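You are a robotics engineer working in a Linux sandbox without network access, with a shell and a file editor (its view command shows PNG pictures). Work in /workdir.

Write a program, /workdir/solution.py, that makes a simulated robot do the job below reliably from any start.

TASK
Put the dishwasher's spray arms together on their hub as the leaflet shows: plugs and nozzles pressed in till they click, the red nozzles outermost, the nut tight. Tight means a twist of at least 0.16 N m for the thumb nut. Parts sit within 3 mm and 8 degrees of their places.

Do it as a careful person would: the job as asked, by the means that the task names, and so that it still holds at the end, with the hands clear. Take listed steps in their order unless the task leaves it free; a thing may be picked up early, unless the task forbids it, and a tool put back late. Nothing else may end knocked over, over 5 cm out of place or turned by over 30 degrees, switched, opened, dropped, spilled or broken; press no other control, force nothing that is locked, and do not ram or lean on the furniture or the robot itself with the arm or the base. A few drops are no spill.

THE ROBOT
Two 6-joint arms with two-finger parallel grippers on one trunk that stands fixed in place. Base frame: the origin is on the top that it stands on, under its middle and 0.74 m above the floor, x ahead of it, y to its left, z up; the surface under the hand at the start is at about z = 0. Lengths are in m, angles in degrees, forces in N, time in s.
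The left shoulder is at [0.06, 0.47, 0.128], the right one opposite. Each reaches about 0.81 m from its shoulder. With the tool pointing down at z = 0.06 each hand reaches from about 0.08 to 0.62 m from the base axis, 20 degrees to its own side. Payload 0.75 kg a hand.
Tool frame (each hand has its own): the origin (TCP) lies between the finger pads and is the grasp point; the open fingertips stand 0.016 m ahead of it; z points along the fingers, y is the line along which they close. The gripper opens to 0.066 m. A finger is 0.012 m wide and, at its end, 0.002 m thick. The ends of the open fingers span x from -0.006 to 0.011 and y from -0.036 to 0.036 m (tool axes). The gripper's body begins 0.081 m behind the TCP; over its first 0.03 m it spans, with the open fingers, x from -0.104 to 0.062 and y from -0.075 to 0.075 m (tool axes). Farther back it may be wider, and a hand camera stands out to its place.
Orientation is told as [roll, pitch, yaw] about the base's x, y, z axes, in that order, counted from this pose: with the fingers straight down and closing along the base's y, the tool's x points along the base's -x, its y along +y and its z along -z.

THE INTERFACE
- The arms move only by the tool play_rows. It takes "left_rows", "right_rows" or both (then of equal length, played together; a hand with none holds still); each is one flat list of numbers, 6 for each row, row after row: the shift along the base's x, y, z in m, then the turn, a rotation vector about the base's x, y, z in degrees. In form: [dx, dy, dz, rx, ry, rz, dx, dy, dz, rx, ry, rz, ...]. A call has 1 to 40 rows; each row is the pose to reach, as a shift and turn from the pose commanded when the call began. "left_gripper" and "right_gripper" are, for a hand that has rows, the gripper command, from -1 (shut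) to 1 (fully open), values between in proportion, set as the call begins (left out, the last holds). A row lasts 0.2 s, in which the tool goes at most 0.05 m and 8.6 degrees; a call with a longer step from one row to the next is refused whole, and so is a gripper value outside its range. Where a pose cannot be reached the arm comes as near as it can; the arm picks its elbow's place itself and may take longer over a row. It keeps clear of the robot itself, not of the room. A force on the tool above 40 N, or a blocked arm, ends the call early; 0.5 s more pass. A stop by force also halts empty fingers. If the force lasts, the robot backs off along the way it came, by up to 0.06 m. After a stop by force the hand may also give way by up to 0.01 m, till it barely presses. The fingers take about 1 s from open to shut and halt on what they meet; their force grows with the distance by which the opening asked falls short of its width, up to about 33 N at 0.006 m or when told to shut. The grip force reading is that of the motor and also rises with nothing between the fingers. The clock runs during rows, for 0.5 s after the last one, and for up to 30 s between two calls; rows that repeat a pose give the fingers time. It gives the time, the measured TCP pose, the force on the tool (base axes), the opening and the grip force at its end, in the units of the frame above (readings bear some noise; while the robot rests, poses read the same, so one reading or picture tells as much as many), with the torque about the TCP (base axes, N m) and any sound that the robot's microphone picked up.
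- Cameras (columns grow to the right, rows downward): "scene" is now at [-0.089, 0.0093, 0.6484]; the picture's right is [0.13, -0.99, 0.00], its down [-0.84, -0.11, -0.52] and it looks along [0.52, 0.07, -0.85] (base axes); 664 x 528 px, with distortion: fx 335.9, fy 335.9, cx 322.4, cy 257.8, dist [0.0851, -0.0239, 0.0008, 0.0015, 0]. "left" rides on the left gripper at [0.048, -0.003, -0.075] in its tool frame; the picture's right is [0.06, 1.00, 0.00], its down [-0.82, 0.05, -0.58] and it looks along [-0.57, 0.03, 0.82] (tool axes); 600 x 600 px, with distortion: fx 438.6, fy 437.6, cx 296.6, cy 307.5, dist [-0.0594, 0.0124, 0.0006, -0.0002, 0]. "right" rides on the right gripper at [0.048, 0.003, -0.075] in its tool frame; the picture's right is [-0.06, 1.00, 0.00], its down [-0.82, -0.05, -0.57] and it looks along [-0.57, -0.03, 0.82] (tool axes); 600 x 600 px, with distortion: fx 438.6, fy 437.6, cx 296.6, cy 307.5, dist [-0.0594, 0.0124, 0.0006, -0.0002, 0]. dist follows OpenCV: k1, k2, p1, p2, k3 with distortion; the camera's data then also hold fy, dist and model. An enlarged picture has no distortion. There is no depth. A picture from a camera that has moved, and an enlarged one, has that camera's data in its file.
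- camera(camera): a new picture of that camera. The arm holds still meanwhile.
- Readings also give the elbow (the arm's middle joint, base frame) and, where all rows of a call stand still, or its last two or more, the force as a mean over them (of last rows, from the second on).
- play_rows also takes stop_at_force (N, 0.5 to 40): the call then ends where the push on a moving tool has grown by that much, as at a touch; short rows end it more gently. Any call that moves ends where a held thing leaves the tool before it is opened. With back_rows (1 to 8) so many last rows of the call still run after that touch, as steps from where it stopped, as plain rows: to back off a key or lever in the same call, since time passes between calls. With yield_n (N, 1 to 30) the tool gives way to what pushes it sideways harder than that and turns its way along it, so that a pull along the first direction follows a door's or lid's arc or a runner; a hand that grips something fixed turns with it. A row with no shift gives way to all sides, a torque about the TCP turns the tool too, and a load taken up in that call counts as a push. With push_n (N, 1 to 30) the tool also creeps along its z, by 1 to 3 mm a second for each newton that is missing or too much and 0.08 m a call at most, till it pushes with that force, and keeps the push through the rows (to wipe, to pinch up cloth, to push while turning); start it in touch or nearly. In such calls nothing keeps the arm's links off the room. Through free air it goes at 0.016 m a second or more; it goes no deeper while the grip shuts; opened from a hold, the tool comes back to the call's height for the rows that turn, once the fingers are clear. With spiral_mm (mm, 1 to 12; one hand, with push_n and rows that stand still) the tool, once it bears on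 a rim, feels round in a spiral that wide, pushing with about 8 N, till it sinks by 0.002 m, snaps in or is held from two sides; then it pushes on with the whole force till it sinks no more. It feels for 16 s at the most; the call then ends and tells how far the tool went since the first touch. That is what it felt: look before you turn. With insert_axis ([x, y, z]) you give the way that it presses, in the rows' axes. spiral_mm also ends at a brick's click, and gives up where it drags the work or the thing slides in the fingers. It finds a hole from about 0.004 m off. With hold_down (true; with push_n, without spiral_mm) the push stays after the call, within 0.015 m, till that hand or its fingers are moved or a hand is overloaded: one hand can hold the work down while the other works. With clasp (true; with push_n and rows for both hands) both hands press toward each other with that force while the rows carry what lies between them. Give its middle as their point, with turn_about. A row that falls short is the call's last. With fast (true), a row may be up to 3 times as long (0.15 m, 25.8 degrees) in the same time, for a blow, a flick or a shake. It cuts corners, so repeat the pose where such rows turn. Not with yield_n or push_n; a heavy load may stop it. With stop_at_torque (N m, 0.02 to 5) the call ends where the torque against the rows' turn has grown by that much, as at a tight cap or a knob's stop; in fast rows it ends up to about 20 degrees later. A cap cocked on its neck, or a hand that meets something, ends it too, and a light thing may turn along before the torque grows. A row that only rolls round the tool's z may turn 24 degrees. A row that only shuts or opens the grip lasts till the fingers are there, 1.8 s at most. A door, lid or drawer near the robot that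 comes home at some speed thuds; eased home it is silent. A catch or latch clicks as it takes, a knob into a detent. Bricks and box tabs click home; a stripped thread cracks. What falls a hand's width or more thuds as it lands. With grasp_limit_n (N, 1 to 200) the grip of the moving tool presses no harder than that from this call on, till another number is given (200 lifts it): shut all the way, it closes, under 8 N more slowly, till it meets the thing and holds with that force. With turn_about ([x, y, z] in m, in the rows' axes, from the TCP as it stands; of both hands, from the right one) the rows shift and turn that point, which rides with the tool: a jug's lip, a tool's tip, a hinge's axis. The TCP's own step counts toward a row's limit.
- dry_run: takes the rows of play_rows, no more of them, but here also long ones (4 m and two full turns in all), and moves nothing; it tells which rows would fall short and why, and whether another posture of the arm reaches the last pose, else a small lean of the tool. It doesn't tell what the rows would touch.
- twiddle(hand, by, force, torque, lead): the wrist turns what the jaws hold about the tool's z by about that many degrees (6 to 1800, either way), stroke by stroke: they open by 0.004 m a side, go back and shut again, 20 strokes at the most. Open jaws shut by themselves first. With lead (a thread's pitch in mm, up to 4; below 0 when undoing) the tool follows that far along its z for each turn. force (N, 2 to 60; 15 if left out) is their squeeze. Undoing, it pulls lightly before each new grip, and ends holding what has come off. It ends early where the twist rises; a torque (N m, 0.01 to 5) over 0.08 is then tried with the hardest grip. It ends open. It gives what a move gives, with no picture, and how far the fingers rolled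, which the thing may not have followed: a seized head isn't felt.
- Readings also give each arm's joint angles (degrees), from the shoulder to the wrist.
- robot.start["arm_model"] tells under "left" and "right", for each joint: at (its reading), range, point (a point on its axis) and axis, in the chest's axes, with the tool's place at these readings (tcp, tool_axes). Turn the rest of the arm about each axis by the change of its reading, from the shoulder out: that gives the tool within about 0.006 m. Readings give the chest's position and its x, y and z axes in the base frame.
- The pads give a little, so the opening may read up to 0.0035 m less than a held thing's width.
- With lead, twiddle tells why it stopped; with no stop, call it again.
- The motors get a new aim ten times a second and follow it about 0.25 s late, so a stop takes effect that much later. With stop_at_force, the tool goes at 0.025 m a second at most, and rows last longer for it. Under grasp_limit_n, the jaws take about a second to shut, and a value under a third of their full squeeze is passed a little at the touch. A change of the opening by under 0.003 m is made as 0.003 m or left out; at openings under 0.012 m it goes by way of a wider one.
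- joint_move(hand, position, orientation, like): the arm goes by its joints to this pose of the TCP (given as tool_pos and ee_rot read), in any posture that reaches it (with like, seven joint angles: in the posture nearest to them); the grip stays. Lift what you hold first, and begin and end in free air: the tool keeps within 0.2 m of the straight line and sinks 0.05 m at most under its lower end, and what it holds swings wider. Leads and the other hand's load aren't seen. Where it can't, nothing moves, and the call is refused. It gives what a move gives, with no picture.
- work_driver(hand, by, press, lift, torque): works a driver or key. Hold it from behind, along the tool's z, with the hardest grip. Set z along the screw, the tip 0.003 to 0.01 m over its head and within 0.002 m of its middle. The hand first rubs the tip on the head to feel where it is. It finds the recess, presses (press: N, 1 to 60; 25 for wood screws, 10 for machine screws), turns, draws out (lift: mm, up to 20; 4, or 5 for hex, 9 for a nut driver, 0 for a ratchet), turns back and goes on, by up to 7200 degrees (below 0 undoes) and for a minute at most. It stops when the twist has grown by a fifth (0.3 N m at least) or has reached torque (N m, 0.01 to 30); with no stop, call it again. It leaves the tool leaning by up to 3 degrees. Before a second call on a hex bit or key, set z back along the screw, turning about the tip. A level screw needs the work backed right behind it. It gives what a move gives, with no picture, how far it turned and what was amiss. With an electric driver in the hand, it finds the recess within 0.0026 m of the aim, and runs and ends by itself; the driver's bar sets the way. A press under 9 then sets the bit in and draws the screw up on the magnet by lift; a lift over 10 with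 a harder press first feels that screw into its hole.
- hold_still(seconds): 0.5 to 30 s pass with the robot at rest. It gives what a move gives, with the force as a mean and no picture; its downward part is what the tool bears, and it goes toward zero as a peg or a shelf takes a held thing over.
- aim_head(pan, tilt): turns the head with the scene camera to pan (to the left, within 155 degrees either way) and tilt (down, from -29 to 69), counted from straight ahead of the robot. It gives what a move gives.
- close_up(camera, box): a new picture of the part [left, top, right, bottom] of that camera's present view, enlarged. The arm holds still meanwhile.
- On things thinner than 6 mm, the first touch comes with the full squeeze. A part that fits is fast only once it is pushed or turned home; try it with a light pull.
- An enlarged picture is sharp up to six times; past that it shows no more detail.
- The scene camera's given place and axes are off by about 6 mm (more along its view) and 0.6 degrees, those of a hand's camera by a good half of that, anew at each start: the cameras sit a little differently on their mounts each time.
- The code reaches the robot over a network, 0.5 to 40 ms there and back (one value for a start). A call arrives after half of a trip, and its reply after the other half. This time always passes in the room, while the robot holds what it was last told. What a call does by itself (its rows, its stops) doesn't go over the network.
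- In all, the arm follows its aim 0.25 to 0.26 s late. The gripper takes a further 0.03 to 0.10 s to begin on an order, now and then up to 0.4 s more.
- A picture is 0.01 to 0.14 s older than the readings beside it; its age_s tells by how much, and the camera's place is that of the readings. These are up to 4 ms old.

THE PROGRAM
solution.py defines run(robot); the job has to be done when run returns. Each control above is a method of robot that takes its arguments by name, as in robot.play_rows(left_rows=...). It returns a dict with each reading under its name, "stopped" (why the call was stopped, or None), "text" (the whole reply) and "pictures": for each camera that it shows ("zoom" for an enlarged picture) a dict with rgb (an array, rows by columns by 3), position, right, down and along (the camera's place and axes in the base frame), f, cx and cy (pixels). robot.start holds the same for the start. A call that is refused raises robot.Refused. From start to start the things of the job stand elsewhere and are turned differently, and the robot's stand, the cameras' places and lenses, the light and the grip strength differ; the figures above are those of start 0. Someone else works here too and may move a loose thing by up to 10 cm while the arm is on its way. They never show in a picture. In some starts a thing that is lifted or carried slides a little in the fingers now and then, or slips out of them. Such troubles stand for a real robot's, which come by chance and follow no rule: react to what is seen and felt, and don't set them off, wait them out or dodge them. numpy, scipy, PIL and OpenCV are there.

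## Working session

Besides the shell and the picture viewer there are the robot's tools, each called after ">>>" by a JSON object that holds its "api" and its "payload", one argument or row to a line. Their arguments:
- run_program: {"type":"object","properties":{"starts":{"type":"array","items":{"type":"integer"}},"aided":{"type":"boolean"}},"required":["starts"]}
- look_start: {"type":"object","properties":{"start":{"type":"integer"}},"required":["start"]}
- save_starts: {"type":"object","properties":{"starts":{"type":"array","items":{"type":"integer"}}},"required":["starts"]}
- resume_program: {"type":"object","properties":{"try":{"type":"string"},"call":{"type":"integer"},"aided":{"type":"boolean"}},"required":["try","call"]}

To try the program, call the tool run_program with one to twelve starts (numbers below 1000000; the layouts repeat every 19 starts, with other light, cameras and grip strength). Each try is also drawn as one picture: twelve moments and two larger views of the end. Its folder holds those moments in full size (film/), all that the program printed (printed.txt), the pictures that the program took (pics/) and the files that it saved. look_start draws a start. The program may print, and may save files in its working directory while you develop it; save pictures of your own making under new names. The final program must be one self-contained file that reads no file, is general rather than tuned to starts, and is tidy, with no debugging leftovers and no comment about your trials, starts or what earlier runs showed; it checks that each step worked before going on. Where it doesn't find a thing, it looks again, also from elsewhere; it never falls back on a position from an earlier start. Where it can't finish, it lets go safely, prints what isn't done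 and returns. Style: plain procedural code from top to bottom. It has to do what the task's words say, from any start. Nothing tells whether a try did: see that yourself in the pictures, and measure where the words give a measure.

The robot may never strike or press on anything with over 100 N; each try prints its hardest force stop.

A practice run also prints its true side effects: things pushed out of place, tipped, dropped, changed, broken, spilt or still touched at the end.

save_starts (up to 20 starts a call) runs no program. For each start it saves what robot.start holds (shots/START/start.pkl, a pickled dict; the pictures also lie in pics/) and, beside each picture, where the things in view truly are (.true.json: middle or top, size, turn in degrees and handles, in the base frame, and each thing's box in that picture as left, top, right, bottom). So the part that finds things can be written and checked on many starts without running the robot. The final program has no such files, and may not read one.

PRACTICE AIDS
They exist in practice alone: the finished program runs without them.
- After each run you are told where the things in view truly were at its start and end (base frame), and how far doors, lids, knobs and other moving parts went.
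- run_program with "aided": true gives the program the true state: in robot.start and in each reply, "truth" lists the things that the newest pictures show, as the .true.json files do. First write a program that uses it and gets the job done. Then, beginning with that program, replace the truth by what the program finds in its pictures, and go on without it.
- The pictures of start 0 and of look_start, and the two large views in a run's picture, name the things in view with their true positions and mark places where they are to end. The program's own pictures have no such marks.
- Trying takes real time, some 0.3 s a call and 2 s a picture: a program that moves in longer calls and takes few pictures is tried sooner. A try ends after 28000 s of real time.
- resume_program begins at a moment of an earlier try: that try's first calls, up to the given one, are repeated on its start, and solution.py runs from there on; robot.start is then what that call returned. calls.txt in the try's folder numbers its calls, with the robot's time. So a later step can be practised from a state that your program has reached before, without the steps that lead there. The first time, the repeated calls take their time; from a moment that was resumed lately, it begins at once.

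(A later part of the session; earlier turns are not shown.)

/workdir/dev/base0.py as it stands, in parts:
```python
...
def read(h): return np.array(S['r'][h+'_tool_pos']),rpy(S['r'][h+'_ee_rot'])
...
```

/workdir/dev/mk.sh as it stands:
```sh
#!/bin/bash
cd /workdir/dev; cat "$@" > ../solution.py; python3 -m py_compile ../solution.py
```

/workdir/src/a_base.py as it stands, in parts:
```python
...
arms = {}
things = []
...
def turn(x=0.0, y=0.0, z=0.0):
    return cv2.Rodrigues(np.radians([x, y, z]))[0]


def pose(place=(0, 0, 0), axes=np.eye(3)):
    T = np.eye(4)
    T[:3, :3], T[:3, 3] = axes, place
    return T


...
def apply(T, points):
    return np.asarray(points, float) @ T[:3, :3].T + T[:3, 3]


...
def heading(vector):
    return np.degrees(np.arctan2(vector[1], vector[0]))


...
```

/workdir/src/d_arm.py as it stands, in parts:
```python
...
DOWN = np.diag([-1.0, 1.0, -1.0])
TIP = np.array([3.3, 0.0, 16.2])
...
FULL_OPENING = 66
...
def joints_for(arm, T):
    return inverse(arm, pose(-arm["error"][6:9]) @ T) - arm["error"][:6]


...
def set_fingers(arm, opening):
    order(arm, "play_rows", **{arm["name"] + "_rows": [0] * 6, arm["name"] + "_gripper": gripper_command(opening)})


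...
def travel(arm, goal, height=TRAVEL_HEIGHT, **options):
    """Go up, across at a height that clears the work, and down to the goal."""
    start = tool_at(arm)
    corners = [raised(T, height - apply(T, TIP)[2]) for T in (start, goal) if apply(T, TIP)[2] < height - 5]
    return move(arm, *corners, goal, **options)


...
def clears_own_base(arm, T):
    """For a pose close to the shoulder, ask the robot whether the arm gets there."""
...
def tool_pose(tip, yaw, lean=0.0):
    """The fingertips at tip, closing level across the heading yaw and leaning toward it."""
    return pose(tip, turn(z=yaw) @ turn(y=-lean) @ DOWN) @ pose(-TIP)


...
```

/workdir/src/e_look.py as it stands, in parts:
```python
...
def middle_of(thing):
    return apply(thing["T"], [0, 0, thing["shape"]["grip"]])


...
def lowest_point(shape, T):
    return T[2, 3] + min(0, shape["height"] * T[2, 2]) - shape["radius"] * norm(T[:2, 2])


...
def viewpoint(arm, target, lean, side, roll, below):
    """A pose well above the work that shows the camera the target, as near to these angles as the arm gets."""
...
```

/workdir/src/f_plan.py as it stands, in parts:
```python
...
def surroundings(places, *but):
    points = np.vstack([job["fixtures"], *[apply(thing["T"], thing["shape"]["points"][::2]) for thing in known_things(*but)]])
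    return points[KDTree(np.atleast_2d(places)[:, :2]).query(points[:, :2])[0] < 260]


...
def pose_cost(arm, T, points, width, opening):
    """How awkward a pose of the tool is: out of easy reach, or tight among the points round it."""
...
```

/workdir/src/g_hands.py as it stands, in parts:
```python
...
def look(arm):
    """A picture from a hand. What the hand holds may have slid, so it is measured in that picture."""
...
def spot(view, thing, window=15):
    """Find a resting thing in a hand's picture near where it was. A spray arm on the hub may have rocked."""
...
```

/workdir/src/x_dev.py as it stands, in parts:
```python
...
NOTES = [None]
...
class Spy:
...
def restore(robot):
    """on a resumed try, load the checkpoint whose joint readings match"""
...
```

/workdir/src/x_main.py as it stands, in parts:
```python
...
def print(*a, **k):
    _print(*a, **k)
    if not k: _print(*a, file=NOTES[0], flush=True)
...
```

```bash
cd /workdir/src; cat c_see.py; cat x_dev.py x_main.py dev.sh
```

```text
# ---------------------------------------------------------------- finding shapes in pictures

def make_view(picture, T):
    """An undistorted picture with its camera's pose, a mask of its usable part and what stands in the way."""
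    rgb = np.ascontiguousarray(picture["rgb"])
    f = np.array([picture["f"], picture.get("fy", picture["f"])])
    centre = np.array([picture["cx"], picture["cy"]])
    if picture.get("dist") is not None:
        lens = np.array([[f[0], 0, centre[0]], [0, f[1], centre[1]], [0, 0, 1]])
        maps = cv2.initUndistortRectifyMap(lens, np.array(picture["dist"]), None, lens, rgb.shape[1::-1], cv2.CV_32FC1)
        rgb = cv2.remap(rgb, *maps, cv2.INTER_CUBIC, borderMode=cv2.BORDER_REPLICATE)
    free = np.zeros(rgb.shape[:2], np.uint8)
    free[4:-4, 4:-4] = 1
    return dict(rgb=rgb, f=f, centre=centre, T=T, free=free, others=[], riders=[], heads=[], maps={}, lenient=False,
                soft=cv2.GaussianBlur(16 * np.sqrt(rgb.astype(np.float32) + 8), (0, 0), 0.8))


def covered(view, solids):
    """The view without what these convex clouds of points hide."""
    free = view["free"].copy()
    for points in solids:
        hull = cv2.convexHull(np.clip(project(view, points), -5000, 5000).astype(np.int32))
        cv2.fillConvexPoly(free, hull, 0)
        cv2.polylines(free, [hull], True, 0, int(view["f"][0] / 80))
    return dict(view, free=free)


def project(view, points):
    local = (points - view["T"][:3, 3]) @ view["T"][:3, :3]
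    return local[..., :2] / np.maximum(local[..., 2:], 1) * view["f"] + view["centre"]


def sample(image, pixels):
    """An image's values at these pixels; those outside take the nearest border's."""
    at = np.clip(pixels + 0.5, 0, np.array(image.shape[1::-1]) - 1).astype(int)
    return image[at[..., 1], at[..., 0]]


def hidden_by(shape, points, eye, margin=-0.15):
    """Which of its own points a shape hides from the eye."""
    ray = eye - points
    ray[np.abs(ray) < 1e-6] = 1e-6
    hidden = np.zeros(len(points), bool)
    for r0, z0, r1, z1 in shape["cones"]:
        ends = (np.array([[z0 - margin], [z1 + margin]]) - points[:, 2]) / ray[:, 2]
        first, last = np.maximum(ends.min(0), 0), np.minimum(ends.max(0), 1)
        slope = (r1 - r0) / (z1 - z0)
        radius = r0 + margin * np.hypot(1, slope) + slope * (points[:, 2] - z0)
        a = (ray[:, :2] ** 2).sum(1) - (slope * ray[:, 2]) ** 2
        b = (points[:, :2] * ray[:, :2]).sum(1) - radius * slope * ray[:, 2]
        c = (points[:, :2] ** 2).sum(1) - radius ** 2
        t = np.array([first, last, np.clip(-b / np.maximum(a, 1e-9), first, last)])
        hidden |= (first < last) & ((a * t * t + 2 * b * t + c).min(0) < 0)
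    for low, high in shape["boxes"]:
        ends = (np.array([[low], [high]]) + [[[-margin]], [[margin]]] - points) / ray
        hidden |= np.maximum(ends.min(0).max(1), 0) < np.minimum(ends.max(0).min(1), 1)
    return hidden


def edges_of(shape, T, eye):
    """Points and tangents of a shape's edges at this pose, with the lines where it curves away from the eye."""
    eye, edges = apply(inv(T), eye), [(shape["points"], shape["tangents"])]
    for r0, z0, r1, z1 in shape["cones"]:
        cosine = (r0 + (r1 - r0) / (z1 - z0) * (eye[2] - z0)) / max(norm(eye[:2]), 1e-6)
        for side in (1, -1) if abs(cosine) < 0.98 else ():
            out = turn(z=heading(eye) + side * np.degrees(np.arccos(cosine)))[:, 0]
            edges.append(along_line(r0 * out + [0, 0, z0], r1 * out + [0, 0, z1]))
    points, tangents = map(np.vstack, zip(*edges))
    return apply(T, points), tangents @ T[:3, :3].T


def outline(view, shape, T):
    """The visible edge points of a shape and the heads on it, with their pixels and normals in the picture."""
    eye, own = apply(inv(T), view["T"][:3, 3]), (shape, np.eye(4))
    points, tangents = map(np.vstack, zip(*[edges_of(*part, eye) for part in (own, *view["heads"])]))
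    for solid, place in own, *view["riders"], *[(other, inv(T) @ place) for other, place in view["others"]]:
        seen = ~hidden_by(solid, apply(inv(place), points), apply(inv(place), eye))
        points, tangents = points[seen], tangents[seen]
    pixels = project(view, apply(T, points))
    along = project(view, apply(T, points + 0.1 * tangents)) - pixels
    normals = along[:, ::-1] * [1, -1] / np.maximum(norm(along, axis=1, keepdims=True), 1e-9)
    return points, pixels, normals


def edges_across(view, pixels, normals, reach):
    """Offsets and strengths of the picture's edges on a line across each outline point."""
    steps = np.arange(-reach - 2, reach + 3, dtype=np.float32)
    lines = pixels[:, None] + steps[:, None] * normals[:, None]
    sideways = (normals[:, ::-1] * [1, -1])[:, None]
    profile = sum(cv2.remap(view["soft"], (lines + k * sideways).astype(np.float32), None, cv2.INTER_LINEAR,
                            borderMode=cv2.BORDER_REPLICATE) for k in (-1.5, 0, 1.5)) / 3
    slope = norm(profile[:, 2:] - profile[:, :-2], axis=2) / 2
    before, here, after = slope[:, :-2], slope[:, 1:-1], slope[:, 2:]
    offsets = steps[2:-2] + np.clip((before - after) / np.minimum(2 * (before - 2 * here + after), -1e-6), -0.5, 0.5)
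    peaks = (here >= before) & (here > after) & (here > 2)
    return offsets, np.where(peaks, np.minimum(here / 25, 1) ** 0.7, 0)


def fit(view, shape, guess, spread, reaches=(8, 5, 3, 2)):
    """Pull a guessed pose onto the picture's edges. spread tells how far off it may be: sideways, in height,
    in tilt and in turn. Gives the pose, the share of its edges that were found, and their weight."""
    T, pivot = guess, pose((0, 0, shape["grip"]))
    scaled = np.kron(np.eye(2), guess[:3, :3]) / np.repeat(spread, (2, 1, 2, 1))[:, None]
    trust = scaled.T @ scaled
    ripple = min(shape.get("ripple", 0) * view["f"][0] / norm((guess - view["T"])[:3, 3]), 4)
    for reach in np.add(reaches, round(ripple)):
        points, pixels, normals = outline(view, shape, T)
        free = sample(view["free"], pixels) > 0
        if free.sum() < 12:
            return dict(T=guess, share=0.0, count=0)
        points, pixels, normals = points[free], pixels[free], normals[free]
        offsets, strengths = edges_across(view, pixels, normals, reach)
        local = inv(view["T"]) @ T
        depth = apply(local, points)[:, 2:]
        pull = np.c_[normals * view["f"], -(normals * (pixels - view["centre"])).sum(1)] / depth @ local[:3, :3]
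        J = np.c_[pull, np.radians(np.cross(points - pivot[:3, 3], pull))]
        back = change_of(inv(T @ pivot) @ guess @ pivot)
        step, rows = np.zeros(6), np.arange(len(J))
        for width in np.maximum(reach / 2 * 0.85 ** np.arange(6), 0.7 + ripple):
            votes = strengths * np.exp(-0.5 * ((offsets - (J @ step)[:, None]) / width) ** 2)
            best = votes.argmax(1)
            weighted = J.T * votes[rows, best] / width ** 2
            step = np.linalg.solve(weighted @ J + trust, weighted @ offsets[rows, best] + trust @ back)
        T = T @ pivot @ nudge(step) @ inv(pivot)
    found = (strengths[rows, best] > 0) & (np.abs(offsets[rows, best] - J @ step) < 1.2 + ripple)
    return dict(T=T, share=found.mean(), count=found.sum(), weight=weighted @ J)


def edge_maps(view, shrink):
    """For eight directions, how much each pixel looks like an edge that faces that way."""
    if shrink not in view["maps"]:
        small = cv2.resize(view["soft"], None, fx=1 / shrink, fy=1 / shrink, interpolation=cv2.INTER_AREA)
        gx, gy = (cv2.Sobel(small, cv2.CV_32F, k, 1 - k) / 8 for k in (1, 0))
        xx, xy, yy = (cv2.transform(g, np.ones((1, 3))) for g in (gx * gx, gx * gy, gy * gy))
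        strength = (xx + yy) / (xx + yy + 25)
        size = np.hypot(xx - yy, 2 * xy) + 1e-6
        maps = []
        for angle in np.arange(8, dtype=np.float32) * np.pi / 4:
            facing = 0.5 + ((xx - yy) * np.cos(angle) + 2 * xy * np.sin(angle)) / (2 * size)
            maps.append(cv2.GaussianBlur(strength * (facing * facing * facing - 0.3), (0, 0), 0.8))
        view["maps"][shrink] = np.array(maps)
    return view["maps"][shrink]


def colour_mask(view, colour):
    if colour not in view["maps"]:
        r, g, b = cv2.split(cv2.blur(view["rgb"], (3, 3)).astype(np.float32) + 4)
        blue = (b > 1.3 * r) & (g > 1.1 * r)
        bright = np.maximum(r, b)
        yellow = (g > 1.5 * b) & (g > 0.55 * r)
        red = (r > 1.7 * g) & (r > 1.7 * b) & ~yellow
        plain = ~(yellow | red | (b > 1.45 * r))
        view["maps"].update(blue=blue, tray=blue & (g > 0.55 * np.percentile(g[blue], 75) if blue.any() else blue), yellow=yellow, red=red, black=(bright < 95) & ~red & (b - r < 38),
                            white=plain & (bright > 110), steel=plain)
    return view["maps"][colour]


def colour_share(view, shape, T, shifts):
    """How much of the shape's body has its colour, for each of these shifts of its pose.
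    A lenient view gives the benefit of the doubt to what is out of sight."""
    body = circle(0.65 * shape["radius"], shape["grip"], 8)
    allowed = np.where(view["free"], colour_mask(view, shape["colour"]), view["lenient"])
    return sample(allowed, project(view, apply(T, body) + shifts[:, None])).mean(1)


def edge_scores(view, shape, T, shifts):
    """How well the shape's edges meet the picture's, for each of these shifts of its pose."""
    middle = pose(shifts.mean(0)) @ T
    points, pixels, normals = outline(view, shape, middle)
    if len(points) < 12:
        return np.zeros(len(shifts))
    every = slice(None, None, len(points) // 200 + 1)
    distance = np.percentile(norm(apply(middle, points) - view["T"][:3, 3], axis=1), 25)
    shrink = max(1, round(shape["step"] * view["f"][0] / distance / 1.5))
    maps = edge_maps(view, shrink)
    pixels = project(view, apply(T, points[every]) + shifts[:, None])
    at = np.clip((pixels + 0.5) / shrink, 0, np.array(maps.shape[:0:-1]) - 1).astype(int)
    facing = np.round(heading(normals[every].T) / 22.5).astype(int) % 8
    free = sample(view["free"], pixels)
    return (maps[facing, at[..., 1], at[..., 0]] * free).mean(1) / np.sqrt(free.mean(1) + 0.01)


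def grid(low, high, step):
    x, y = np.meshgrid(*[np.arange(a, b + step, step) for a, b in zip(low, high)])
    return np.c_[x.ravel(), y.ravel(), np.zeros(x.size)]


def search(view, shape, rests, places, count=1, apart=None):
    """The likeliest poses, well apart, of a shape that lies in one of these ways at one of these places."""
    hits, apart = [], apart or 1.8 * shape["radius"]
    for number, T in enumerate(rests):
        if number == 0 or abs(T[2, 2] - rests[number - 1][2, 2]) > 0.1:
            shifts = places[colour_share(view, shape, T, places) > 0.45]
            corners = apply(T, shape["points"][::len(shape["points"]) // 20])
            shifts = shifts[sample(view["free"], project(view, corners + shifts[:, None])).mean(1) > 0.08]
            tiles = (shifts - places.min(0)) // (0.25 * view["T"][2, 3]) @ [1, 1000, 0]
        for key in np.unique(tiles):
            some = shifts[tiles == key]
            scores = edge_scores(view, shape, T, some)
            hits += [(scores[k], pose(some[k]) @ T) for k in peaks(scores, some, apart, count)]
    middles = np.array([apply(T, [0, 0, shape["grip"]]) for _, T in hits])
    return [hits[k] for k in peaks(np.array([score for score, _ in hits]), middles, apart, count)]


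def peaks(scores, places, apart, count):
    scores, best = scores.copy(), []
    while len(best) < count and len(scores) and scores.max() > 0.02:
        best.append(scores.argmax())
        scores[norm(places - places[best[-1]], axis=1) < apart] = 0
    return best


# ---- development only
import pickle, time, os
np.set_printoptions(precision=2, suppress=True, linewidth=200)
NOTES = [None]
def note(*a):
    print('   ', *([f'[{job["robot"].n}]'] if NOTES[0] else []), *[round(x, 2) if isinstance(x, float) else x for x in a], file=NOTES[0], flush=True)
def dump_state():
    idx = lambda t: None if t is None else [k for k, o in enumerate(things) if o is t][0]
    return pickle.dumps(({n: dict(a, held=idx(a['held'])) for n, a in arms.items()}, [{k: idx(v) if k == 'base' else v for k, v in t.items() if k != 'shape'} for t in things], {k: v for k, v in job.items() if k != 'robot'}))
def load_state(b):
    A, T, J = pickle.loads(b); things[:] = [dict(t, shape=SHAPES[t['kind']]) for t in T]; job.update(J)
    for t in things: t.setdefault('tried', [])
    for t in things: t['base'] = None if t.get('base') is None else things[t['base']]
    arms.update({n: dict(a, held=None if a['held'] is None else things[a['held']]) for n, a in A.items()})
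class Spy:
    def __init__(s, robot):
        s.r = robot; s.start = robot.start; s.Refused = robot.Refused; s.n = 0; s.t0 = time.time(); s.t = robot.start.get('t'); s.truth = robot.start.get('truth'); s.log = []
    def __getattr__(s, name):
        def call(**kw):
            r = getattr(s.r, name)(**kw); s.n += 1; s.t = r.get('t', s.t)
            if r.get('truth'): s.truth = r['truth']
            d = {k: v for k, v in r.items() if k != 'pictures'}
            if r.get('pictures'):
                d['pictures'] = {}
                for c, p in r['pictures'].items():
                    d['pictures'][c] = {k: v for k, v in p.items() if k != 'rgb'}
                    cv2.imwrite(f'c{s.n:04d}.png', p['rgb'][:, :, ::-1], [cv2.IMWRITE_PNG_COMPRESSION, 1])
            s.log.append(dict(n=s.n, call=name, kw=kw, reply=d, tag=job.get('tag'), state=dump_state() if r.get('pictures') else None))
            if r.get('stopped'): print(f'  [{s.n}] STOP', r['stopped'])
            snd = [l for l in r.get('text', '').split('\n') if 'sound' in l.lower() or 'heard' in l.lower()]
            if snd: note(snd)
            return r
        return call
    def save(s):
        st = {k: v for k, v in s.start.items() if k != 'pictures'}; st['pictures'] = {c: {k: v for k, v in p.items() if k != 'rgb'} for c, p in s.start.get('pictures', {}).items()}
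        pickle.dump((st, s.log), open('log.pkl', 'wb'))
        print('calls', s.n, 'sim', s.t, 'real', round(time.time() - s.t0))

def checkpoint(name):
    r = job['robot']; job['t'] = r.t; job['n'] = r.n + job.get('n0', 0); open(f'cp_{job["n"]:04d}.pkl', 'wb').write(dump_state()); note(f'== {name}: call {job["n"]} t {r.t}')
def restore(robot):
    """on a resumed try, load the checkpoint whose joint readings match"""
    import glob
    if robot.start['t'] < 1: return None
    for f in sorted(glob.glob('/workdir/runs/*/cp_*.pkl'), key=os.path.getmtime, reverse=True):
        A = pickle.load(open(f, 'rb'))[0]
        if all(np.abs(inverse(a, read_pose(robot.start, n)) - a['q']).max() < 0.25 for n, a in A.items()) and abs(pickle.load(open(f, 'rb'))[2].get('t', -9) - robot.start['t']) < 3:
            load_state(open(f, 'rb').read()); job['robot'] = robot; job['n0'] = job['n']; print('restored', f); return os.path.basename(f)[3:-4]
    raise Exception('no checkpoint')
_run, _set_up, _print = run, set_up, print
def set_up(robot):
    if not restore(robot): _set_up(robot)
def print(*a, **k):
    _print(*a, **k)
    if not k: _print(*a, file=NOTES[0], flush=True)
def run(robot):
    robot = Spy(robot); NOTES[0] = open('notes.txt', 'w')
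    try: _run(robot)
    finally: robot.save()
./mk.sh a_base.py b_shapes.py c_see.py d_arm.py e_look.py f_plan.py g_hands.py h_job.py x_dev.py x_main.py
```

View /tmp/a.png

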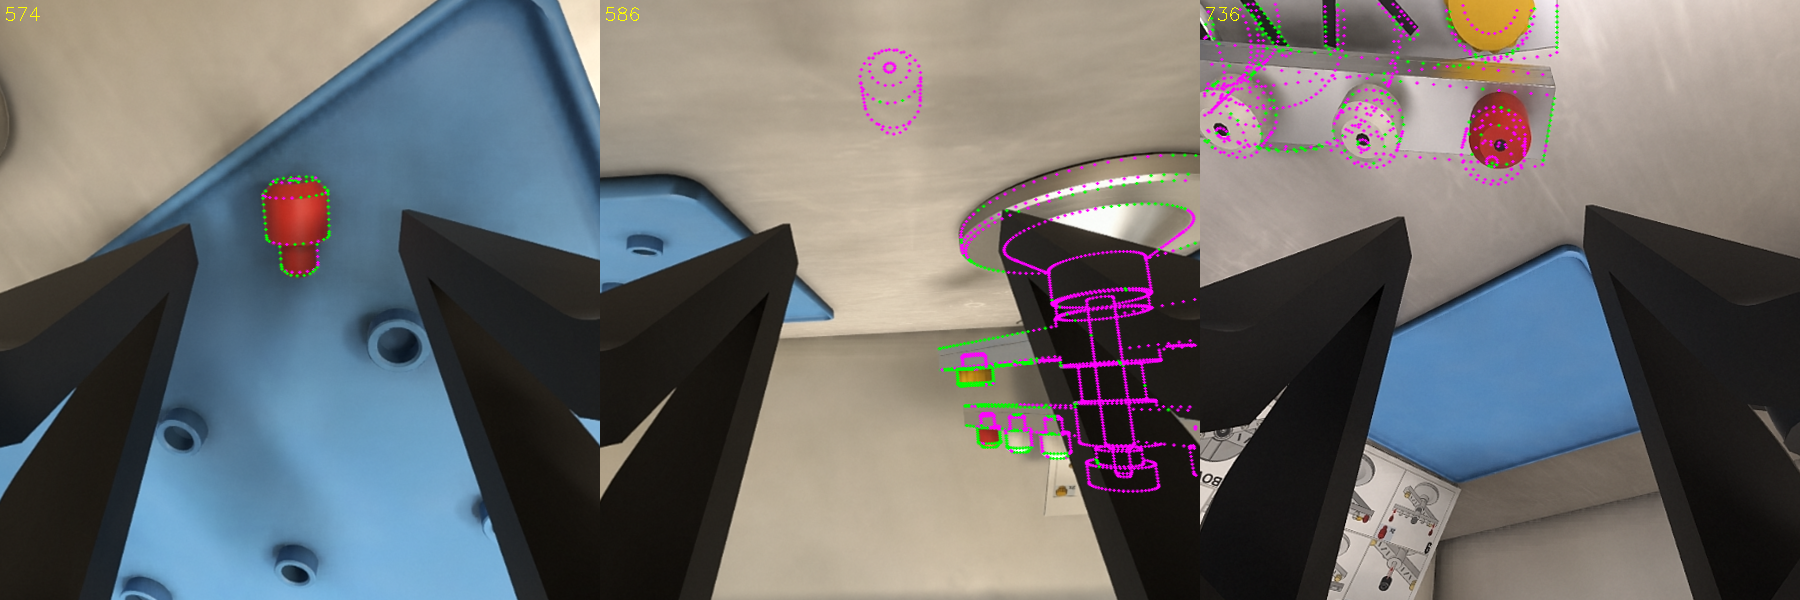

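```bash
cd /workdir/src; cat last.sh; sh last.sh 029_start11 40 | cut -c1-220
```

```text
# last.sh run [lines]: notes after the first red nozzle is done
awk '/== red nozzle/&&!f{f=1} f' ../runs/$1/notes.txt | grep -v "survey\|settle\| turn \|hold \|lined up\|follow\|== trouble" | sed 's/np.float64//; s/  */ /g; s/red nozzle/RN/; s/narrow arm/NA/' | cut -c1-130 | head -${2:-40}
 [566] == RN: call 566 t 881.3
 [569] grip RN right inf None
 [569] grip RN left inf None
 [569] rests [6.1 6.11 2.18 2.18 2.21 2.23 2.3 2.31 2.31 2.33 2.36 2.36]
 [572] spot RN [ 0.9 -0.56 0.34] [ 2.22 -1.3 1.19] 0.83 85
 [574] spot RN [0.15 0.04 0.1 ] [-0.88 0.49 -0.07] 0.84 84
 [577] width 15.5 16.94 [-0.47 0.34 0.16]
 [584] grip RN right 9.25 ((44.0), array([-100.91, 17.28, 123.87, 53.99, 62.35, -129.59]))
 [586] spot RN [0. 0. 0.] [0. 0. 0.] 0.0 None
Trying again, as the RN is not where it was.
 [594] hunt RN [ 200. -100. 0.] 0 None
 [596] hunt RN [ 380. -130. 0.] 0 None
 [598] hunt RN [ 200. -300. 0.] 0 None
 [600] hunt RN [ 400. -330. 0.] 0 None
 [602] hunt RN [ 330. -480. 0.] 0 None
 [605] hunt RN [200. 100. 0.] 0 None
 [607] hunt RN [380. 130. 0.] 0 None
 [609] hunt RN [200. 300. 0.] 0 None
 [611] hunt RN [400. 330. 0.] 0 None
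 [613] hunt RN [330. 480. 0.] 0 None
 [616] spot NA [-3.97 3.44 -1.76] [0.16 1.21 1.43] 0.88 215
 [616] inspect RN [-0.25 -0.06 0.5 -0.17 1.29 -0. ] 0.12 10
Trying again, as the RN is not on its seat.
 [624] hunt RN [ 200. -100. 0.] 0 None
 [626] hunt RN [ 380. -130. 0.] 0 None
 [628] hunt RN [ 200. -300. 0.] 0 None
 [630] hunt RN [ 400. -330. 0.] 0 None
 [632] hunt RN [ 330. -480. 0.] 0 None
 [635] hunt RN [200. 100. 0.] 0 None
 [637] hunt RN [380. 130. 0.] 0 None
 [639] hunt RN [200. 300. 0.] 0 None
 [641] hunt RN [400. 330. 0.] 0 None
 [643] hunt RN [330. 480. 0.] 0 None
 [646] spot NA [-3.97 3.49 -2.57] [0.3 1.53 1.46] 0.86 203
 [646] inspect RN [ 0.04 -0.39 -1.76 0.25 2.76 0.01] 0.24 16
Trying again, as the RN is not on its seat.
 [654] spot NA [-3.76 3.99 -2.11] [0.09 1.3 1.92] 0.84 152
 [654] inspect RN [-0.15 -0.86 3.7 -3.15 0.84 0.01] 0.1 8
Trying again, as the RN is not on its seat.
 [662] hunt RN [ 200. -100. 0.] 0 None
```

```bash
cd /workdir/src; cat t14.py; cat v.py; cat lib.py | head -60
```

```text
"""offline: plans for the lying nozzle in all layouts"""
import sys,json,glob,time; sys.path.insert(0,'/workdir/src')
from lib import *
use('a_base.py','b_shapes.py','c_see.py','d_arm.py','e_look.py','f_plan.py','g_hands.py','h_job.py','x_dev.py')
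class R: 
    def aim_head(s,**k): pass
for s in map(int,sys.argv[1:]):
    r=R(); r.start=pickle.load(open(f'/workdir/shots/{s}/start.pkl','rb')); set_up(r)
    T=json.load(open(f'/workdir/shots/{s}/pics/000_scene.true.json')); T=T if isinstance(T,list) else T['things']
    trays=[]
    for t in T:
        c=1000*np.array(t['centre']) if 'centre' in t else None
        if 'tray' in t['name']: trays.append(apply(pose(c,turn(z=t['yaw'])),rectangle(*(1000*np.array(t['size'][:2])),0,0))[:,:2])
        if t['name'] in NAME:
            th=[x for x in things if x['kind']==NAME[t['name']] and x['T'] is None][0]; sh=th['shape']
            th['T']=pose(c-[0,0,sh['height']/2],turn(z=t['yaw']))
            if t['tilt']>45: ly=th; c0=c; yaw=t['yaw']+180
    if len(trays)<2: trays.append(np.array([[200,100],[480,100],[480,400],[200,400.]]))
    ly['T']=pose(c0*[1,1,0])@tumbles_of(ly['shape'])[0]
    job['trays']=sorted(trays,key=lambda b:b[:,1].mean()); job['fixtures']=fixtures(job['trays'])
    hub=the('hub'); hub['T']=pose(place_for_hub(hub)*[1,1,0])
    for th in things[1:]:
        if th['kind']!='red nozzle':
            G=goals_for(th); th['T']=min(G,key=lambda g:seat_cost(th,g[0],pose(axes=DOWN)))[0]; th['base']=the(th['goes on'])
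    arm=arms['right']; t0=time.time()
    def clears_own_base(arm,T): return norm((apply(T,[0,0,-80])-arm['shoulder'])[:2])>165
    row=[]
    for d in (-8,0,8):
        ly['T']=pose(c0*[1,1,0]+[0,0,round(c0[2]-9)],turn(z=yaw+d))@tumbles_of(ly['shape'])[0]; c,g=best_grip(arm,ly,goals_for(ly))
        if g is None:
            rests=rests_for(arm,ly); c,g=best_grip(arm,ly,rests); row.append('via')
        row+=[round(c,1)]+([] if g is None else [f'(lean {heading([-g[2,2],-g[2,0]]):.0f} side {np.degrees(np.arcsin(g[2,1])):.0f} q5 {joints_for(arm,g)[5]:.0f})'])
    print(s,c0[:2].round(),*row,'t',round(time.time()-t0),flush=True)
"""v.py run n [n...]: pictures with the known things drawn in"""
import sys; sys.path.insert(0,'/workdir/src')
from lib import *
use('a_base.py','b_shapes.py','c_see.py','d_arm.py','e_look.py','f_plan.py','g_hands.py','h_job.py','x_dev.py')
ims=[]; plain='-p' in sys.argv
for a in sys.argv[1:]:
    if a=='-p': continue
    if 'start' in a: st,L=load(a); P=[l for l in L if l['state']]; n0=L[0]['n']; continue
    l=P[int(a)] if int(a)<0 else [l for l in P if l['n']>=int(a)][0]; load_state(l['state']); p=picture(l); c=l['kw']['camera']
    if c=='scene': v=make_view(p,camera_pose(p)); items=[(t['shape'],t['T']) for t in known_things()]
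    else:
        arm=arms[c]; v=make_view(p,camera_at(arm,arm['q']))
        if arm['held']: arm['held']['T']=tool_at(arm)@arm['hold']
        items=[(t['shape'],t['T']) for t in known_things() if norm(middle_of(t)-tool_at(arm)[:3,3])<330 and apply(inv(v['T']),middle_of(t))[2]>20]
    im=overlay(v,[] if plain else items); cv2.putText(im,f"{l['n']}",(4,20),0,0.6,(0,255,255),1); ims.append(im)
mont(ims,min(3,len(ims)),600)
import glob,pickle,sys,os
def use(*files):
    g=sys._getframe(1).f_globals; globals()['G']=g
    for f in files: exec(compile(open('/workdir/src/'+f).read(),f,'exec'),g)
def load(run):
    d=glob.glob(f'/workdir/runs/{run}')[0]; st,L=pickle.load(open(d+'/log.pkl','rb'))
    for l in L: l['file']=f"{d}/c{l['n']:04d}.png"
    return st,L
def picture(l):
    import cv2
    p=dict(list(l['reply']['pictures'].values())[0]); p['rgb']=cv2.imread(l['file'])[:,:,::-1].copy(); return p
sys.path.append('/workdir/dev')
from mont import mont
def overlay(view,items,scale=1,crop=None):
    import cv2,numpy as np
    g=G
    im=cv2.resize(view['rgb'][:,:,::-1],None,fx=scale,fy=scale,interpolation=cv2.INTER_CUBIC); allu=[]
    for it in items:
        P,U,N=g['outline'](view,*it); ok=g['sample'](view['free'],U)>0
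        if not ok.any(): continue
        o,s=g['edges_across'](view,U[ok],N[ok],2); good=((s>0)&(abs(o)<1.2)).any(1); allu.append(U[ok])
        for u,k in zip(U[ok],good): cv2.circle(im,tuple(int(v) for v in np.round(((u+.5)*scale-.5)*16)),16,(0,255,0) if k else (255,0,255),-1,cv2.LINE_AA,4)
    if crop and allu:
        u=np.vstack(allu)*scale; c=(u.min(0)+u.max(0))/2; h=(u.max(0)-u.min(0)).max()/2*crop
        im=im[int(max(0,c[1]-h)):int(c[1]+h),int(max(0,c[0]-h)):int(c[0]+h)]
    return im
NAME={'spray arm hub':'hub','bearing ring':'ring','wide wash arm':'wide arm','spacer bush':'spacer','narrow rinse arm':'narrow arm','flush plug':'plug','white nozzle':'white nozzle','red nozzle':'red nozzle','thumb nut':'nut'}
def fit_dims(build,d,sig,V,spread,rounds=(6,4,3,2,2,2),minshare=0.45):
    import numpy as np
    from scipy.spatial import cKDTree
    g=G; d=np.array(d,float)+1e-3; d0=d.copy(); n=len(d); V=[[v,T] for v,T in V]
    for reach in rounds:
        sh=build(d); shs=[build(d+1e-3*e) for e in np.eye(n)]; H=np.diag(1/np.square(sig)); b=H@(d0-d); shares=[]
        for it in V:
            v=it[0]; f=g['fit'](v,sh,it[1],spread,reaches=(reach+2,reach,2)); T=it[1]=f['T']; shares.append(f['share'])
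            if f['share']<minshare: continue
            P,U,N=g['outline'](v,sh,T); ok=g['sample'](v['free'],U)>0; P,U,N=P[ok],U[ok],N[ok]; J=[]
            for s in shs:
                P2,U2,_=g['outline'](v,s,T); dist,j=cKDTree(P2).query(P); J.append(((U2[j]-U)*N).sum(1)/1e-3*(dist<0.01))
            for e in np.eye(6): J.append(((g['project'](v,g['apply'](T@g['nudge'](e*1e-3),P))-U)*N).sum(1)/1e-3)
            J=np.array(J).T; o,s=g['edges_across'](v,U,N,reach); w=max(reach/2.5,.7); votes=s*np.exp(-.5*(o/w)**2); k=votes.argmax(1); r=np.arange(len(k))
            W=J.T*votes[r,k]; A=W@J; A[n:,n:]+=np.diag(1/np.square(spread)); c=W@o[r,k]; K=A[:n,n:]@np.linalg.inv(A[n:,n:])
            H=H+A[:n,:n]-K@A[n:,:n]; b=b+c[:n]-K@c[n:]
        d=d+np.linalg.solve(H,b)*1.3; print(d,'share',np.mean(shares).round(2))
    print('sd',np.sqrt(np.diag(np.linalg.inv(H))))
    return d,V
def tracks(run):
    """(name, commanded joint path, q before, q after, log entry) for each play_rows call"""
    import numpy as np
    from scipy.spatial.transform import Rotation
    g=G; st,L=load(run); A=pickle.loads([l for l in L if l['state']][0]['state'])[0]; aim={}; out=[]; prev=st
    for l in L:
        r=l['reply']
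        if l['call']=='joint_move': aim[l['kw']['hand']]=g['pose'](1000*np.array(l['kw']['position']),Rotation.from_euler('xyz',l['kw']['orientation'],degrees=True).as_matrix()@g['DOWN'])
        if l['call']=='play_rows':
            for n in A:
                if n+'_rows' in l['kw']:
                    R=np.reshape(l['kw'][n+'_rows'],(-1,6)); Ts=[aim[n]]+[g['pose'](aim[n][:3,3]+1000*x[:3],g['turn'](*x[3:])@aim[n][:3,:3]) for x in R]
                    out.append((n,np.array([g['inverse'](A[n],T) for T in Ts]),g['inverse'](A[n],g['read_pose'](prev,n)),g['inverse'](A[n],g['read_pose'](r,n)),l,A[n]))
                    aim[n]=g['read_pose'](r,n) if r['stopped'] else Ts[-1]
```

```bash
cd /workdir/src; cat > t33.py <<'E'
"""press statistics"""
import sys,glob,re
for d in sorted(sum([glob.glob(f'/workdir/runs/{r}_*') for r in sys.argv[1:]],[])):
    out=[]; cur=None; L=open(d+'/notes.txt').read().split('\n'); seg=[]
    for i,l in enumerate(L):
        m=re.match(r'\s*\[\d+\] press (\d+) \[(.*?)\] \[(.*?)\] (\S+)',l)
        if m:
            f=int(m[1]); v=[float(x) for x in m[2].split()]; w=float(m[4])
            if f==8: cur=dict(held=w>5,click=False); seg.append(cur)
            cur.update(f=f,v=v)
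            if any(k in L[i-1] for k in('snap','click')): cur['click']=True
        m=re.match(r'\s*\[\d+\] == (.*?):',l)
        if m and m[1]!='trouble':
            if 'plug' in m[1] or 'nozzle' in m[1]: out.append(m[1][0]+':'+','.join(('H' if c['held'] else 'T')+str(c['f'])+('' if c['click'] else 'x') for c in seg))
            seg=[]
    print(d[-8:],' '.join(out))
E
python3 t33.py 029 026
```

```text
6_start0 p:H16 p:H20 w:H20 w:H20 w:H24 w:H20
6_start1 p:H24 p:H20 w:H24 w:H24 w:H24 w:H24 r:H28x,T24
_start10 p:H24 p:H20 w:H24 w:H24 w:H24 w:H24 r:H28 r:T20
_start11 p:H20 p:H20 w:H24 w:H24 w:H20 w:H20 r:H24
6_start2 p:H16 p:H20 w:H24 w:H20 w:H28 w:H24 r:H24 r:T20
6_start3 p:H20 p:H20 w:H24 w:H20 w:H24 w:H20
6_start4 p:H20 p:H24 w:H20 w:H20 w:H24 w:H20 r:H24 r:T20
6_start5 
6_start6 p:H24 p:H24 w:H24 w:H24 w:H24 w:H24 r:H28 r:T20
6_start7 p:H20 p:H20 w:H20 w:H24 w:H20 w:H24 r:H24
6_start8 
6_start9 p:H24 p:H24 w:H20 w:H20 w:H24 w:H20
9_start1 p:H16 p:H20 w:H24 w:H20 w:H28x w:H20 r:H20 r:T28
_start11 p:H16 p:H20 w:H28x,T24 w:H20 w:H24 w:H20 r:H24
_start12 p:H20 p:H20 w:H20 w:H24 w:H20 w:H16 r:H24 r:T28x,T24x,T24
_start13 p:H24 p:H16 w:H20 w:H20 w:H24 w:T28 r:H20 r:T32x,T24
_start14 p:H24 p:H20 w:H24 w:H20 w:H28 w:H20 r:H24 r:T24
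_start15 p:H16 p:H20 w:H20 w:H16 w:H20 w:H20 r:H24 r:T20x,T28x,T24x,T24
_start16 p:H20 p:H24 w:H20 w:H24 w:H24 w:H28 r:H24 r:T28x,T20
_start17 p:H24 p:H24 w:H24 w:H20 w:H28 w:H28 r:H24
_start18 p:H20 p:H24 w:H24 w:H28 w:H24 w:H20 r:H20 r:T20
9_start5 p:H24 p:H24 w:H24 w:H20 w:H24 w:H24 r:H20 r:T16
9_start7 p:H24 p:H20 w:H24 w:H24 w:H20 w:H28 r:H20 r:T24
9_start9 p:H24 p:H20 w:H24 w:H24x,T24 w:H28x,T24 w:T24 r:H28x,T20 r:T20
```

```bash
cd /workdir/src; sh last.sh 029_start15 70 | cut -c1-200
```

```text
 [547] == RN: call 547 t 893.7
 [547] grip RN right 18.46 ((36.7502112404747), array([ -49.16, 18.04, 116.11, 5.12, 82.97, -157.19]))
 [549] spot RN [ 2.38 -1.04 0.01] [-0.88 0.31 -0.07] 0.95 90
 [551] spot RN [-0.52 0.56 0.39] [ 0.37 -0.13 -0.42] 0.91 79
 [554] width 15.6 16.94 [ 0.45 -0.02 0.11]
 [557] spot NA [0.24 0.43 0.76] [0.17 0.17 0.22] 0.92 233
 [564] in hole RN -120 [ 1.51 -4.14 9.44] [-0.64 -0.27 0.71 -0.3 -3.26 -2.96] 0.76 16
 [567] spot NA [ 0.72 -0.71 0.9 ] [ 0.05 0.14 -2.78] 0.92 237
 [575] in hole RN -120 [-0.83 -0.75 4.18] [ 0.74 0.17 -0.57 0.04 -0.4 -0.59] 0.55 17
 [578] spot NA [-0.07 0.61 1.03] [ 0.23 0.06 -0.98] 0.93 251
 [591] in hole RN -120 [-0.77 0.26 6.67] [ 1.19 -0.02 -1.94 -0.15 -1.52 -0.18] 0.65 22
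 [596] spot NA [-0.73 -1.44 -0.03] [-0.6 0.85 -2.1 ] 0.89 129
 [596] inspect RN [ 2.04 0.04 4.01 -5.35 -5.73 -0.01] 0.4 32
Trying again, as the RN is not on its seat.
 [604] spot NA [-2.19 -2.61 0.48] [-0.56 0.25 -0.35] 0.79 61
 [604] inspect RN [-0.02 0.31 7.85 -5.71 0.38 0. ] 0.94 77
 [612] press 8 [ 1.65 -2.98 -1.53] [-1.0, -2.1, 6.6] 0.0
 [613] press 12 [ 1.6 -2.67 -2.65] [0.4, 6.6, 20.2] 0.0
 [614] press 16 [ 1.62 -3.04 -3.52] [-0.1, 8.3, 26.5] 0.0
 [615] press 20 [ 1.53 -3.5 -4.19] [-0.1, 10.7, 31.8] 0.0
 [618] spot NA [-0.57 -0.47 0.4 ] [-0.69 0.34 -1.05] 0.73 61
 [618] inspect RN [ 0.16 0.25 5.27 1.89 -6.85 0. ] 0.96 77
Trying again, as the RN did not click home.
 [626] hunt RN [ 200. -100. 0.] 0 None
 [628] hunt RN [ 380. -130. 0.] 0 None
 [630] hunt RN [ 200. -300. 0.] 0 None
 [632] hunt RN [ 400. -330. 0.] 0 None
 [634] hunt RN [ 330. -480. 0.] 0 None
 [637] hunt RN [200. 100. 0.] 0 None
 [639] hunt RN [380. 130. 0.] 0 None
 [641] hunt RN [200. 300. 0.] 0 None
 [643] hunt RN [400. 330. 0.] 0 None
 [645] hunt RN [330. 480. 0.] 0 None
 [648] spot NA [-3.09 -3.58 0.38] [-0.22 0.44 -0.18] 0.89 151
 [648] inspect RN [-2.43 -0.51 3.46 0.58 6.83 0. ] 0.41 33
Trying again, as the RN is not on its seat.
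 [656] spot NA [-2.53 -3.54 0.82] [-0.88 0.29 0.16] 0.86 67
 [656] inspect RN [ 0.01 0.25 5.34 1.91 -6.86 0. ] 0.96 77
 [662] press 8 [-0.72 -0.88 -0.71] [-2.3, -5.4, 4.6] 0.0
 [663] press 12 [-0.7 -0.97 -1.01] [0.4, 8.9, 11.3] 0.0
 [664] press 16 [-1.17 -1.97 -1.58] [-1.7, 6.5, 14.1] 0.0
 [665] press 20 [-1.19 -2.42 -2.12] [-1.3, 7.6, 22.3] 0.0
 [666] press 24 [-1.1 -2.58 -3.06] [-3.4, -5.1, 26.3] 0.0
 [667] press 28 [-1.13 -2.96 -3.64] [-2.3, 6.0, 31.9] 0.0
 [670] spot NA [-0.19 -0.53 1.22] [-0.66 0.15 -5.08] 0.91 93
 [670] inspect RN [ 0.43 0.48 4.51 2.87 -8.4 0. ] 0.99 78
Trying again, as the RN did not click home.
 [678] hunt RN [ 200. -100. 0.] 0 None
 [680] hunt RN [ 380. -130. 0.] 0 None
 [682] hunt RN [ 200. -300. 0.] 0 None
 [684] hunt RN [ 400. -330. 0.] 0 None
 [686] hunt RN [ 330. -480. 0.] 0 None
 [689] hunt RN [200. 100. 0.] 0 None
 [691] hunt RN [380. 130. 0.] 0 None
 [693] hunt RN [200. 300. 0.] 0 None
 [695] hunt RN [400. 330. 0.] 0 None
 [697] hunt RN [330. 480. 0.] 0 None
 [700] spot NA [-2.11 -2.64 -0.77] [0.18 0.03 0.52] 0.88 28
 [700] inspect RN [-1.15 -0.67 5.24 -0.42 -2.35 -0. ] 0.55 44
 [707] press 8 [-1.42 -1.67 -1.32] [-1.7, 0.8, 8.5] 0.0
 [708] press 12 [-1.67 -1.56 -2.35] [-3.7, 2.2, 17.3] 0.0
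 [709] press 16 [-2.03 -2.1 -3.47] [-3.5, 6.6, 26.1] 0.0
 [710] press 20 [-2.21 -2.7 -4.12] [-6.0, -0.8, 28.9] 0.0
 [711] press 24 [-2.38 -3.23 -4.67] [-6.7, 0.4, 35.8] 0.0
 [714] spot NA [-0.38 -0.42 -0.07] [-0.45 0.44 -2.43] 0.86 32
 [714] inspect RN [-0. 0.1 4.87 3.43 -3.31 -0. ] 0.95 76
Trying again, as the RN did not click home.
 [722] spot NA [-2.9 -3.42 0.26] [-0.24 0.58 -0.14] 0.9 148
 [722] inspect RN [ 0.04 -0.07 4.34 2.88 -3.02 -0. ] 0.96 77
 [729] press 8 [-1.27 -1.4 -0.95] [0.3, 3.4, 7.2] 0.0
```

```bash
cd /workdir/src; sh last.sh 029_start17 12 | cut -c1-200; cat x_e4.py; cat mk.sh; cat ed.py; grep -n "red nozzle" ../runs/029_start17/notes.txt | tail -5
```

```text
 [522] == RN: call 522 t 834.0
 [524] grip RN right inf None
 [524] grip RN left inf None
 [524] rests [6.07 6.08 2.14 2.17 2.18 2.19 2.19 2.19 2.2 2.21 2.24 2.32]
Trying again, as there is no way to take the RN as it lies.
 [540] grip RN right inf None
 [540] grip RN left inf None
 [540] rests [6.07 6.08 2.15 2.18 2.2 2.2 2.21 2.22 2.25 2.33 2.39 2.4 ]
Trying again, as there is no way to take the RN as it lies.
 [554] grip RN right inf None
 [554] grip RN left inf None
 [554] rests [6.07 6.08 2.15 2.18 2.2 2.2 2.21 2.22 2.25 2.33 2.39 2.4 ]

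def run(robot):
    robot = Spy(robot); NOTES[0] = open('notes.txt', 'w'); restore(robot)
    arm = arms['right']
    travel(arm, tool_pose([*(arm["shoulder"][:2] + [240, 120]), 200], 27))
    def dry(T):
        start = tool_at(arm); poses = []
        for goal in (backed_off(T, 120), T):
            poses += between(arm, start, goal, 60)[:-1] ; start = goal
        aims = [forward(arm, joints_for(arm, P)) for P in poses + [T]][-40:]
        rows = [np.r_[(P - arm["aim"])[:3, 3] / 1000, Rotation.from_matrix((P @ inv(arm["aim"]))[:3,:3]).as_rotvec(degrees=True)] for P in aims]
        return len(rows), robot.dry_run(right_rows=np.ravel(rows).tolist())
    rng = np.random.default_rng(1); out = []
    while len(out) < 1300:
        b, d, az, lean, roll = rng.uniform(20, 40), rng.uniform(110, 150), rng.uniform(-75, 75), rng.uniform(10, 62), rng.uniform(-180, 180)
        axes = turn(z=b + 180 + az) @ turn(y=-lean) @ turn(z=roll) @ DOWN
        T = pose(arm['shoulder'] * [1, 1, 0] + turn(z=b) @ [d, 0, 5], axes) @ pose(-TIP)
        q = joints_for(arm, T)
        if apply(T, corners_of(BODY))[:, 2].min() < -15: continue
        if not (((q > arm["range"][:, 0] + 3) & (q < arm["range"][:, 1] - 3)).all() and abs(q[3]) < 85 and q[4] > 5): continue
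        try: n, r = dry(T); out.append((T, q, (b, d, az, lean, roll), pose_cost(arm, T, job['fixtures'], 17, 22), n, r['text']))
        except robot.Refused as e: print('refused', e)
    pickle.dump(out, open('dry.pkl', 'wb'))
#!/bin/bash
cd /workdir/src; cat "$@" > ../solution.py; python3 -m py_compile ../solution.py
def edit(f, *pairs):
    s=open(f).read()
    for a,b in pairs:
        assert s.count(a)==1,(f,a,s.count(a))
        s=s.replace(a,b)
    open(f,'w').write(s)
def cut(f,a,b,new):
    s=open(f).read(); i=s.index(a); j=s.index(b,i) if b else len(s)
    open(f,'w').write(s[:i]+new+s[j:])
396:    [622] survey red nozzle 1.19 [ 184.76 -419.46    8.47] 90.0
397:    [624] grip red nozzle right inf None
398:    [624] grip red nozzle left inf None
400:Trying again, as there is no way to take the red nozzle as it lies.
403:Not fitted: red nozzle
```

```bash
cd /workdir/src; cat > x_e5.py <<'E'

def run(robot):
    robot = Spy(robot); NOTES[0] = open('notes.txt', 'w'); restore(robot)
    arm = arms['right']; thing = things[-1]
    print('was', middle_of(thing), heading(thing['T'][:3,2]))
    travel(arm, viewpoint(arm, middle_of(thing), 0, 0, 0, 15), opening=FULL_OPENING)
    spot(look(arm), thing, 25)
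    print('is', middle_of(thing), heading(thing['T'][:3,2]), arm['error'])
    travel(arm, tool_pose([*(arm["shoulder"][:2] + [240, 120]), 200], 27))
    points = surroundings(middle_of(thing), thing); shape, T0 = thing['shape'], thing['T']; low = lowest_point(shape, T0) + 2
    out = []
    for opening in (22, 32, 66):
        set_fingers(arm, opening)
        for yaw in (0, 180, 90, -90):
            if (yaw % 180 == 0 and opening == 32) or (yaw % 180 and opening == 22): continue
            w = 17 if yaw % 180 == 0 else 25
            for lean in range(-60, 61, 12):
                for side in (range(-36, 37, 12) if yaw % 180 == 0 else (0,)):
                    axes = turn(z=heading(T0[:3, 2]) + yaw) @ turn(x=side) @ turn(y=-lean) @ DOWN
                    mid = middle_of(thing) if w == 17 else apply(T0, [0, 0, 12.45])
                    room = mid[2] - low - abs(axes[2, :2]) @ [5, (w + 5) / 2]
                    T = pose(mid, axes) @ pose((-TIP[0], 0, np.clip(room / -axes[2, 2], 1, 12) - TIP[2]))
                    cost = pose_cost(arm, T, points, w, w + 5)
                    if cost < 60:
                        ok = clears_own_base(arm, T); out.append((opening, yaw, lean, side, round(cost, 1), ok, joints_for(arm, T).round()))
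                        if ok: print(*out[-1])
    print(len(out)); pickle.dump(out, open('dry.pkl', 'wb'))
E
./mk.sh a_base.py b_shapes.py c_see.py d_arm.py e_look.py f_plan.py g_hands.py h_job.py x_dev.py x_main.py x_e5.py
```

```text
(no output)
```

>>> {"api": "resume_program", "payload": {
  "try": "029_start17",
  "call": 522,
  "aided": true
}}

```text
start 17: the program ran to its end; ended at 844 s after 74 calls; force stops 0; side effects: none; picture: runs/030_start17/film.png
truly, at the start (base frame, m): spray arm hub middle [0.348, -0.054, 0.073], turned 124.0 degrees; bearing ring middle [0.263, 0.188, 0.01], turned -85.0 degrees; wide wash arm middle [0.319, 0.356, 0.019], turned 5.0 degrees; spacer bush middle [0.452, 0.205, 0.015], turned 115.0 degrees; narrow rinse arm middle [0.327, 0.271, 0.016], turned 5.0 degrees; flush plug middle [0.443, -0.255, 0.017], turned -90.0 degrees; flush plug middle [0.444, -0.335, 0.017], turned -90.0 degrees; white nozzle middle [0.258, -0.257, 0.018], turned -90.0 degrees; white nozzle middle [0.259, -0.337, 0.018], turned -90.0 degrees; white nozzle middle [0.349, -0.416, 0.018], turned -90.0 degrees; white nozzle middle [0.348, -0.256, 0.018], turned -90.0 degrees; red nozzle middle [0.18, -0.423, 0.009], turned -104.0 degrees; red nozzle middle [0.349, -0.336, 0.018], turned -90.0 degrees; thumb nut middle [0.444, -0.415, 0.015], turned -90.0 degrees; nozzle tray middle [0.359, -0.341, 0.007], turned -90.0 degrees; spray arm leaflet middle [0.634, 0.328, 0.133], turned -87.0 degrees
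truly, at the end (base frame, m): spray arm hub middle [0.266, -0.038, 0.073], turned 125.0 degrees; wide wash arm middle [0.266, -0.038, 0.073], turned -30.0 degrees; narrow rinse arm middle [0.266, -0.037, 0.118], turned -24.0 degrees; flush plug middle [0.368, -0.097, 0.082], turned -59.0 degrees; flush plug middle [0.164, 0.021, 0.082], turned -61.0 degrees; white nozzle middle [0.31, -0.057, 0.129], turned -70.0 degrees; white nozzle middle [0.222, -0.018, 0.129], turned -115.0 degrees; white nozzle middle [0.19, -0.003, 0.129], turned -2.0 degrees; white nozzle middle [0.343, -0.072, 0.129], turned -67.0 degrees; red nozzle middle [0.18, -0.423, 0.009], turned -104.0 degrees; red nozzle middle [0.375, -0.086, 0.129], turned -57.0 degrees; thumb nut middle [0.266, -0.038, 0.141], turned -39.0 degrees; nozzle tray middle [0.359, -0.341, 0.007], turned -89.0 degrees; spray arm tray middle [0.326, 0.281, 0.006], turned -85.0 degrees; blue t-shirt middle [0.478, -0.607, 0.049], its own corners (two of the hem, then the upper outer ends) [[0.596, -0.61, 0.007], [0.453, -0.621, 0.006], [0.593, -0.542, 0.006], [0.551, -0.671, 0.006]], the middle of its top edge [0.341, -0.584, 0.009], 12% lying open; laundry basket middle [0.475, -0.604, 0.04], turned -90.0 degrees
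restored /workdir/runs/029_start17/cp_0532.pkl
was [ 185.25 -418.23    8.47] 74.97673689883582
is [ 185.04 -417.95    6.56] 75.93464368566043 [-0.91  0.34 -0.38  3.45 -1.49  5.33 -1.82  4.85 -1.43 -0.7   0.15 -6.35 -0.3  -0.19  0.22]
22 0 -24 24 8.6 True [-26.   2. 141.   0.  72.  46.]
22 0 -12 36 9.1 True [-13.   6. 139.  -9.  75.  64.]
22 0 0 36 32.6 True [ -4.   3. 141. -15.  72.  73.]
22 0 12 36 33.8 True [  6.   1. 144. -22.  71.  84.]
22 0 24 36 36.4 True [ 17.   2. 147. -28.  71.  95.]
22 180 -12 -36 33.0 True [  8.   1. 145. -21.  71. -95.]
22 180 0 -36 33.0 True [  -2.    2.  142.  -14.   72. -106.]
22 180 12 -36 34.2 True [ -12.    5.  139.   -8.   75. -115.]
22 180 24 -36 17.3 True [ -20.    9.  136.   -2.   79. -123.]
22 180 24 -24 8.9 True [ -25.    1.  141.    1.   72. -133.]
22 180 36 -24 12.9 True [ -33.    8.  138.    6.   78. -141.]
32 90 48 0 32.2 True [ -0.  12. 137. -15.  80. 167.]
32 -90 -36 0 29.6 True [ -2.   3. 142. -14.  71. -15.]
68
```

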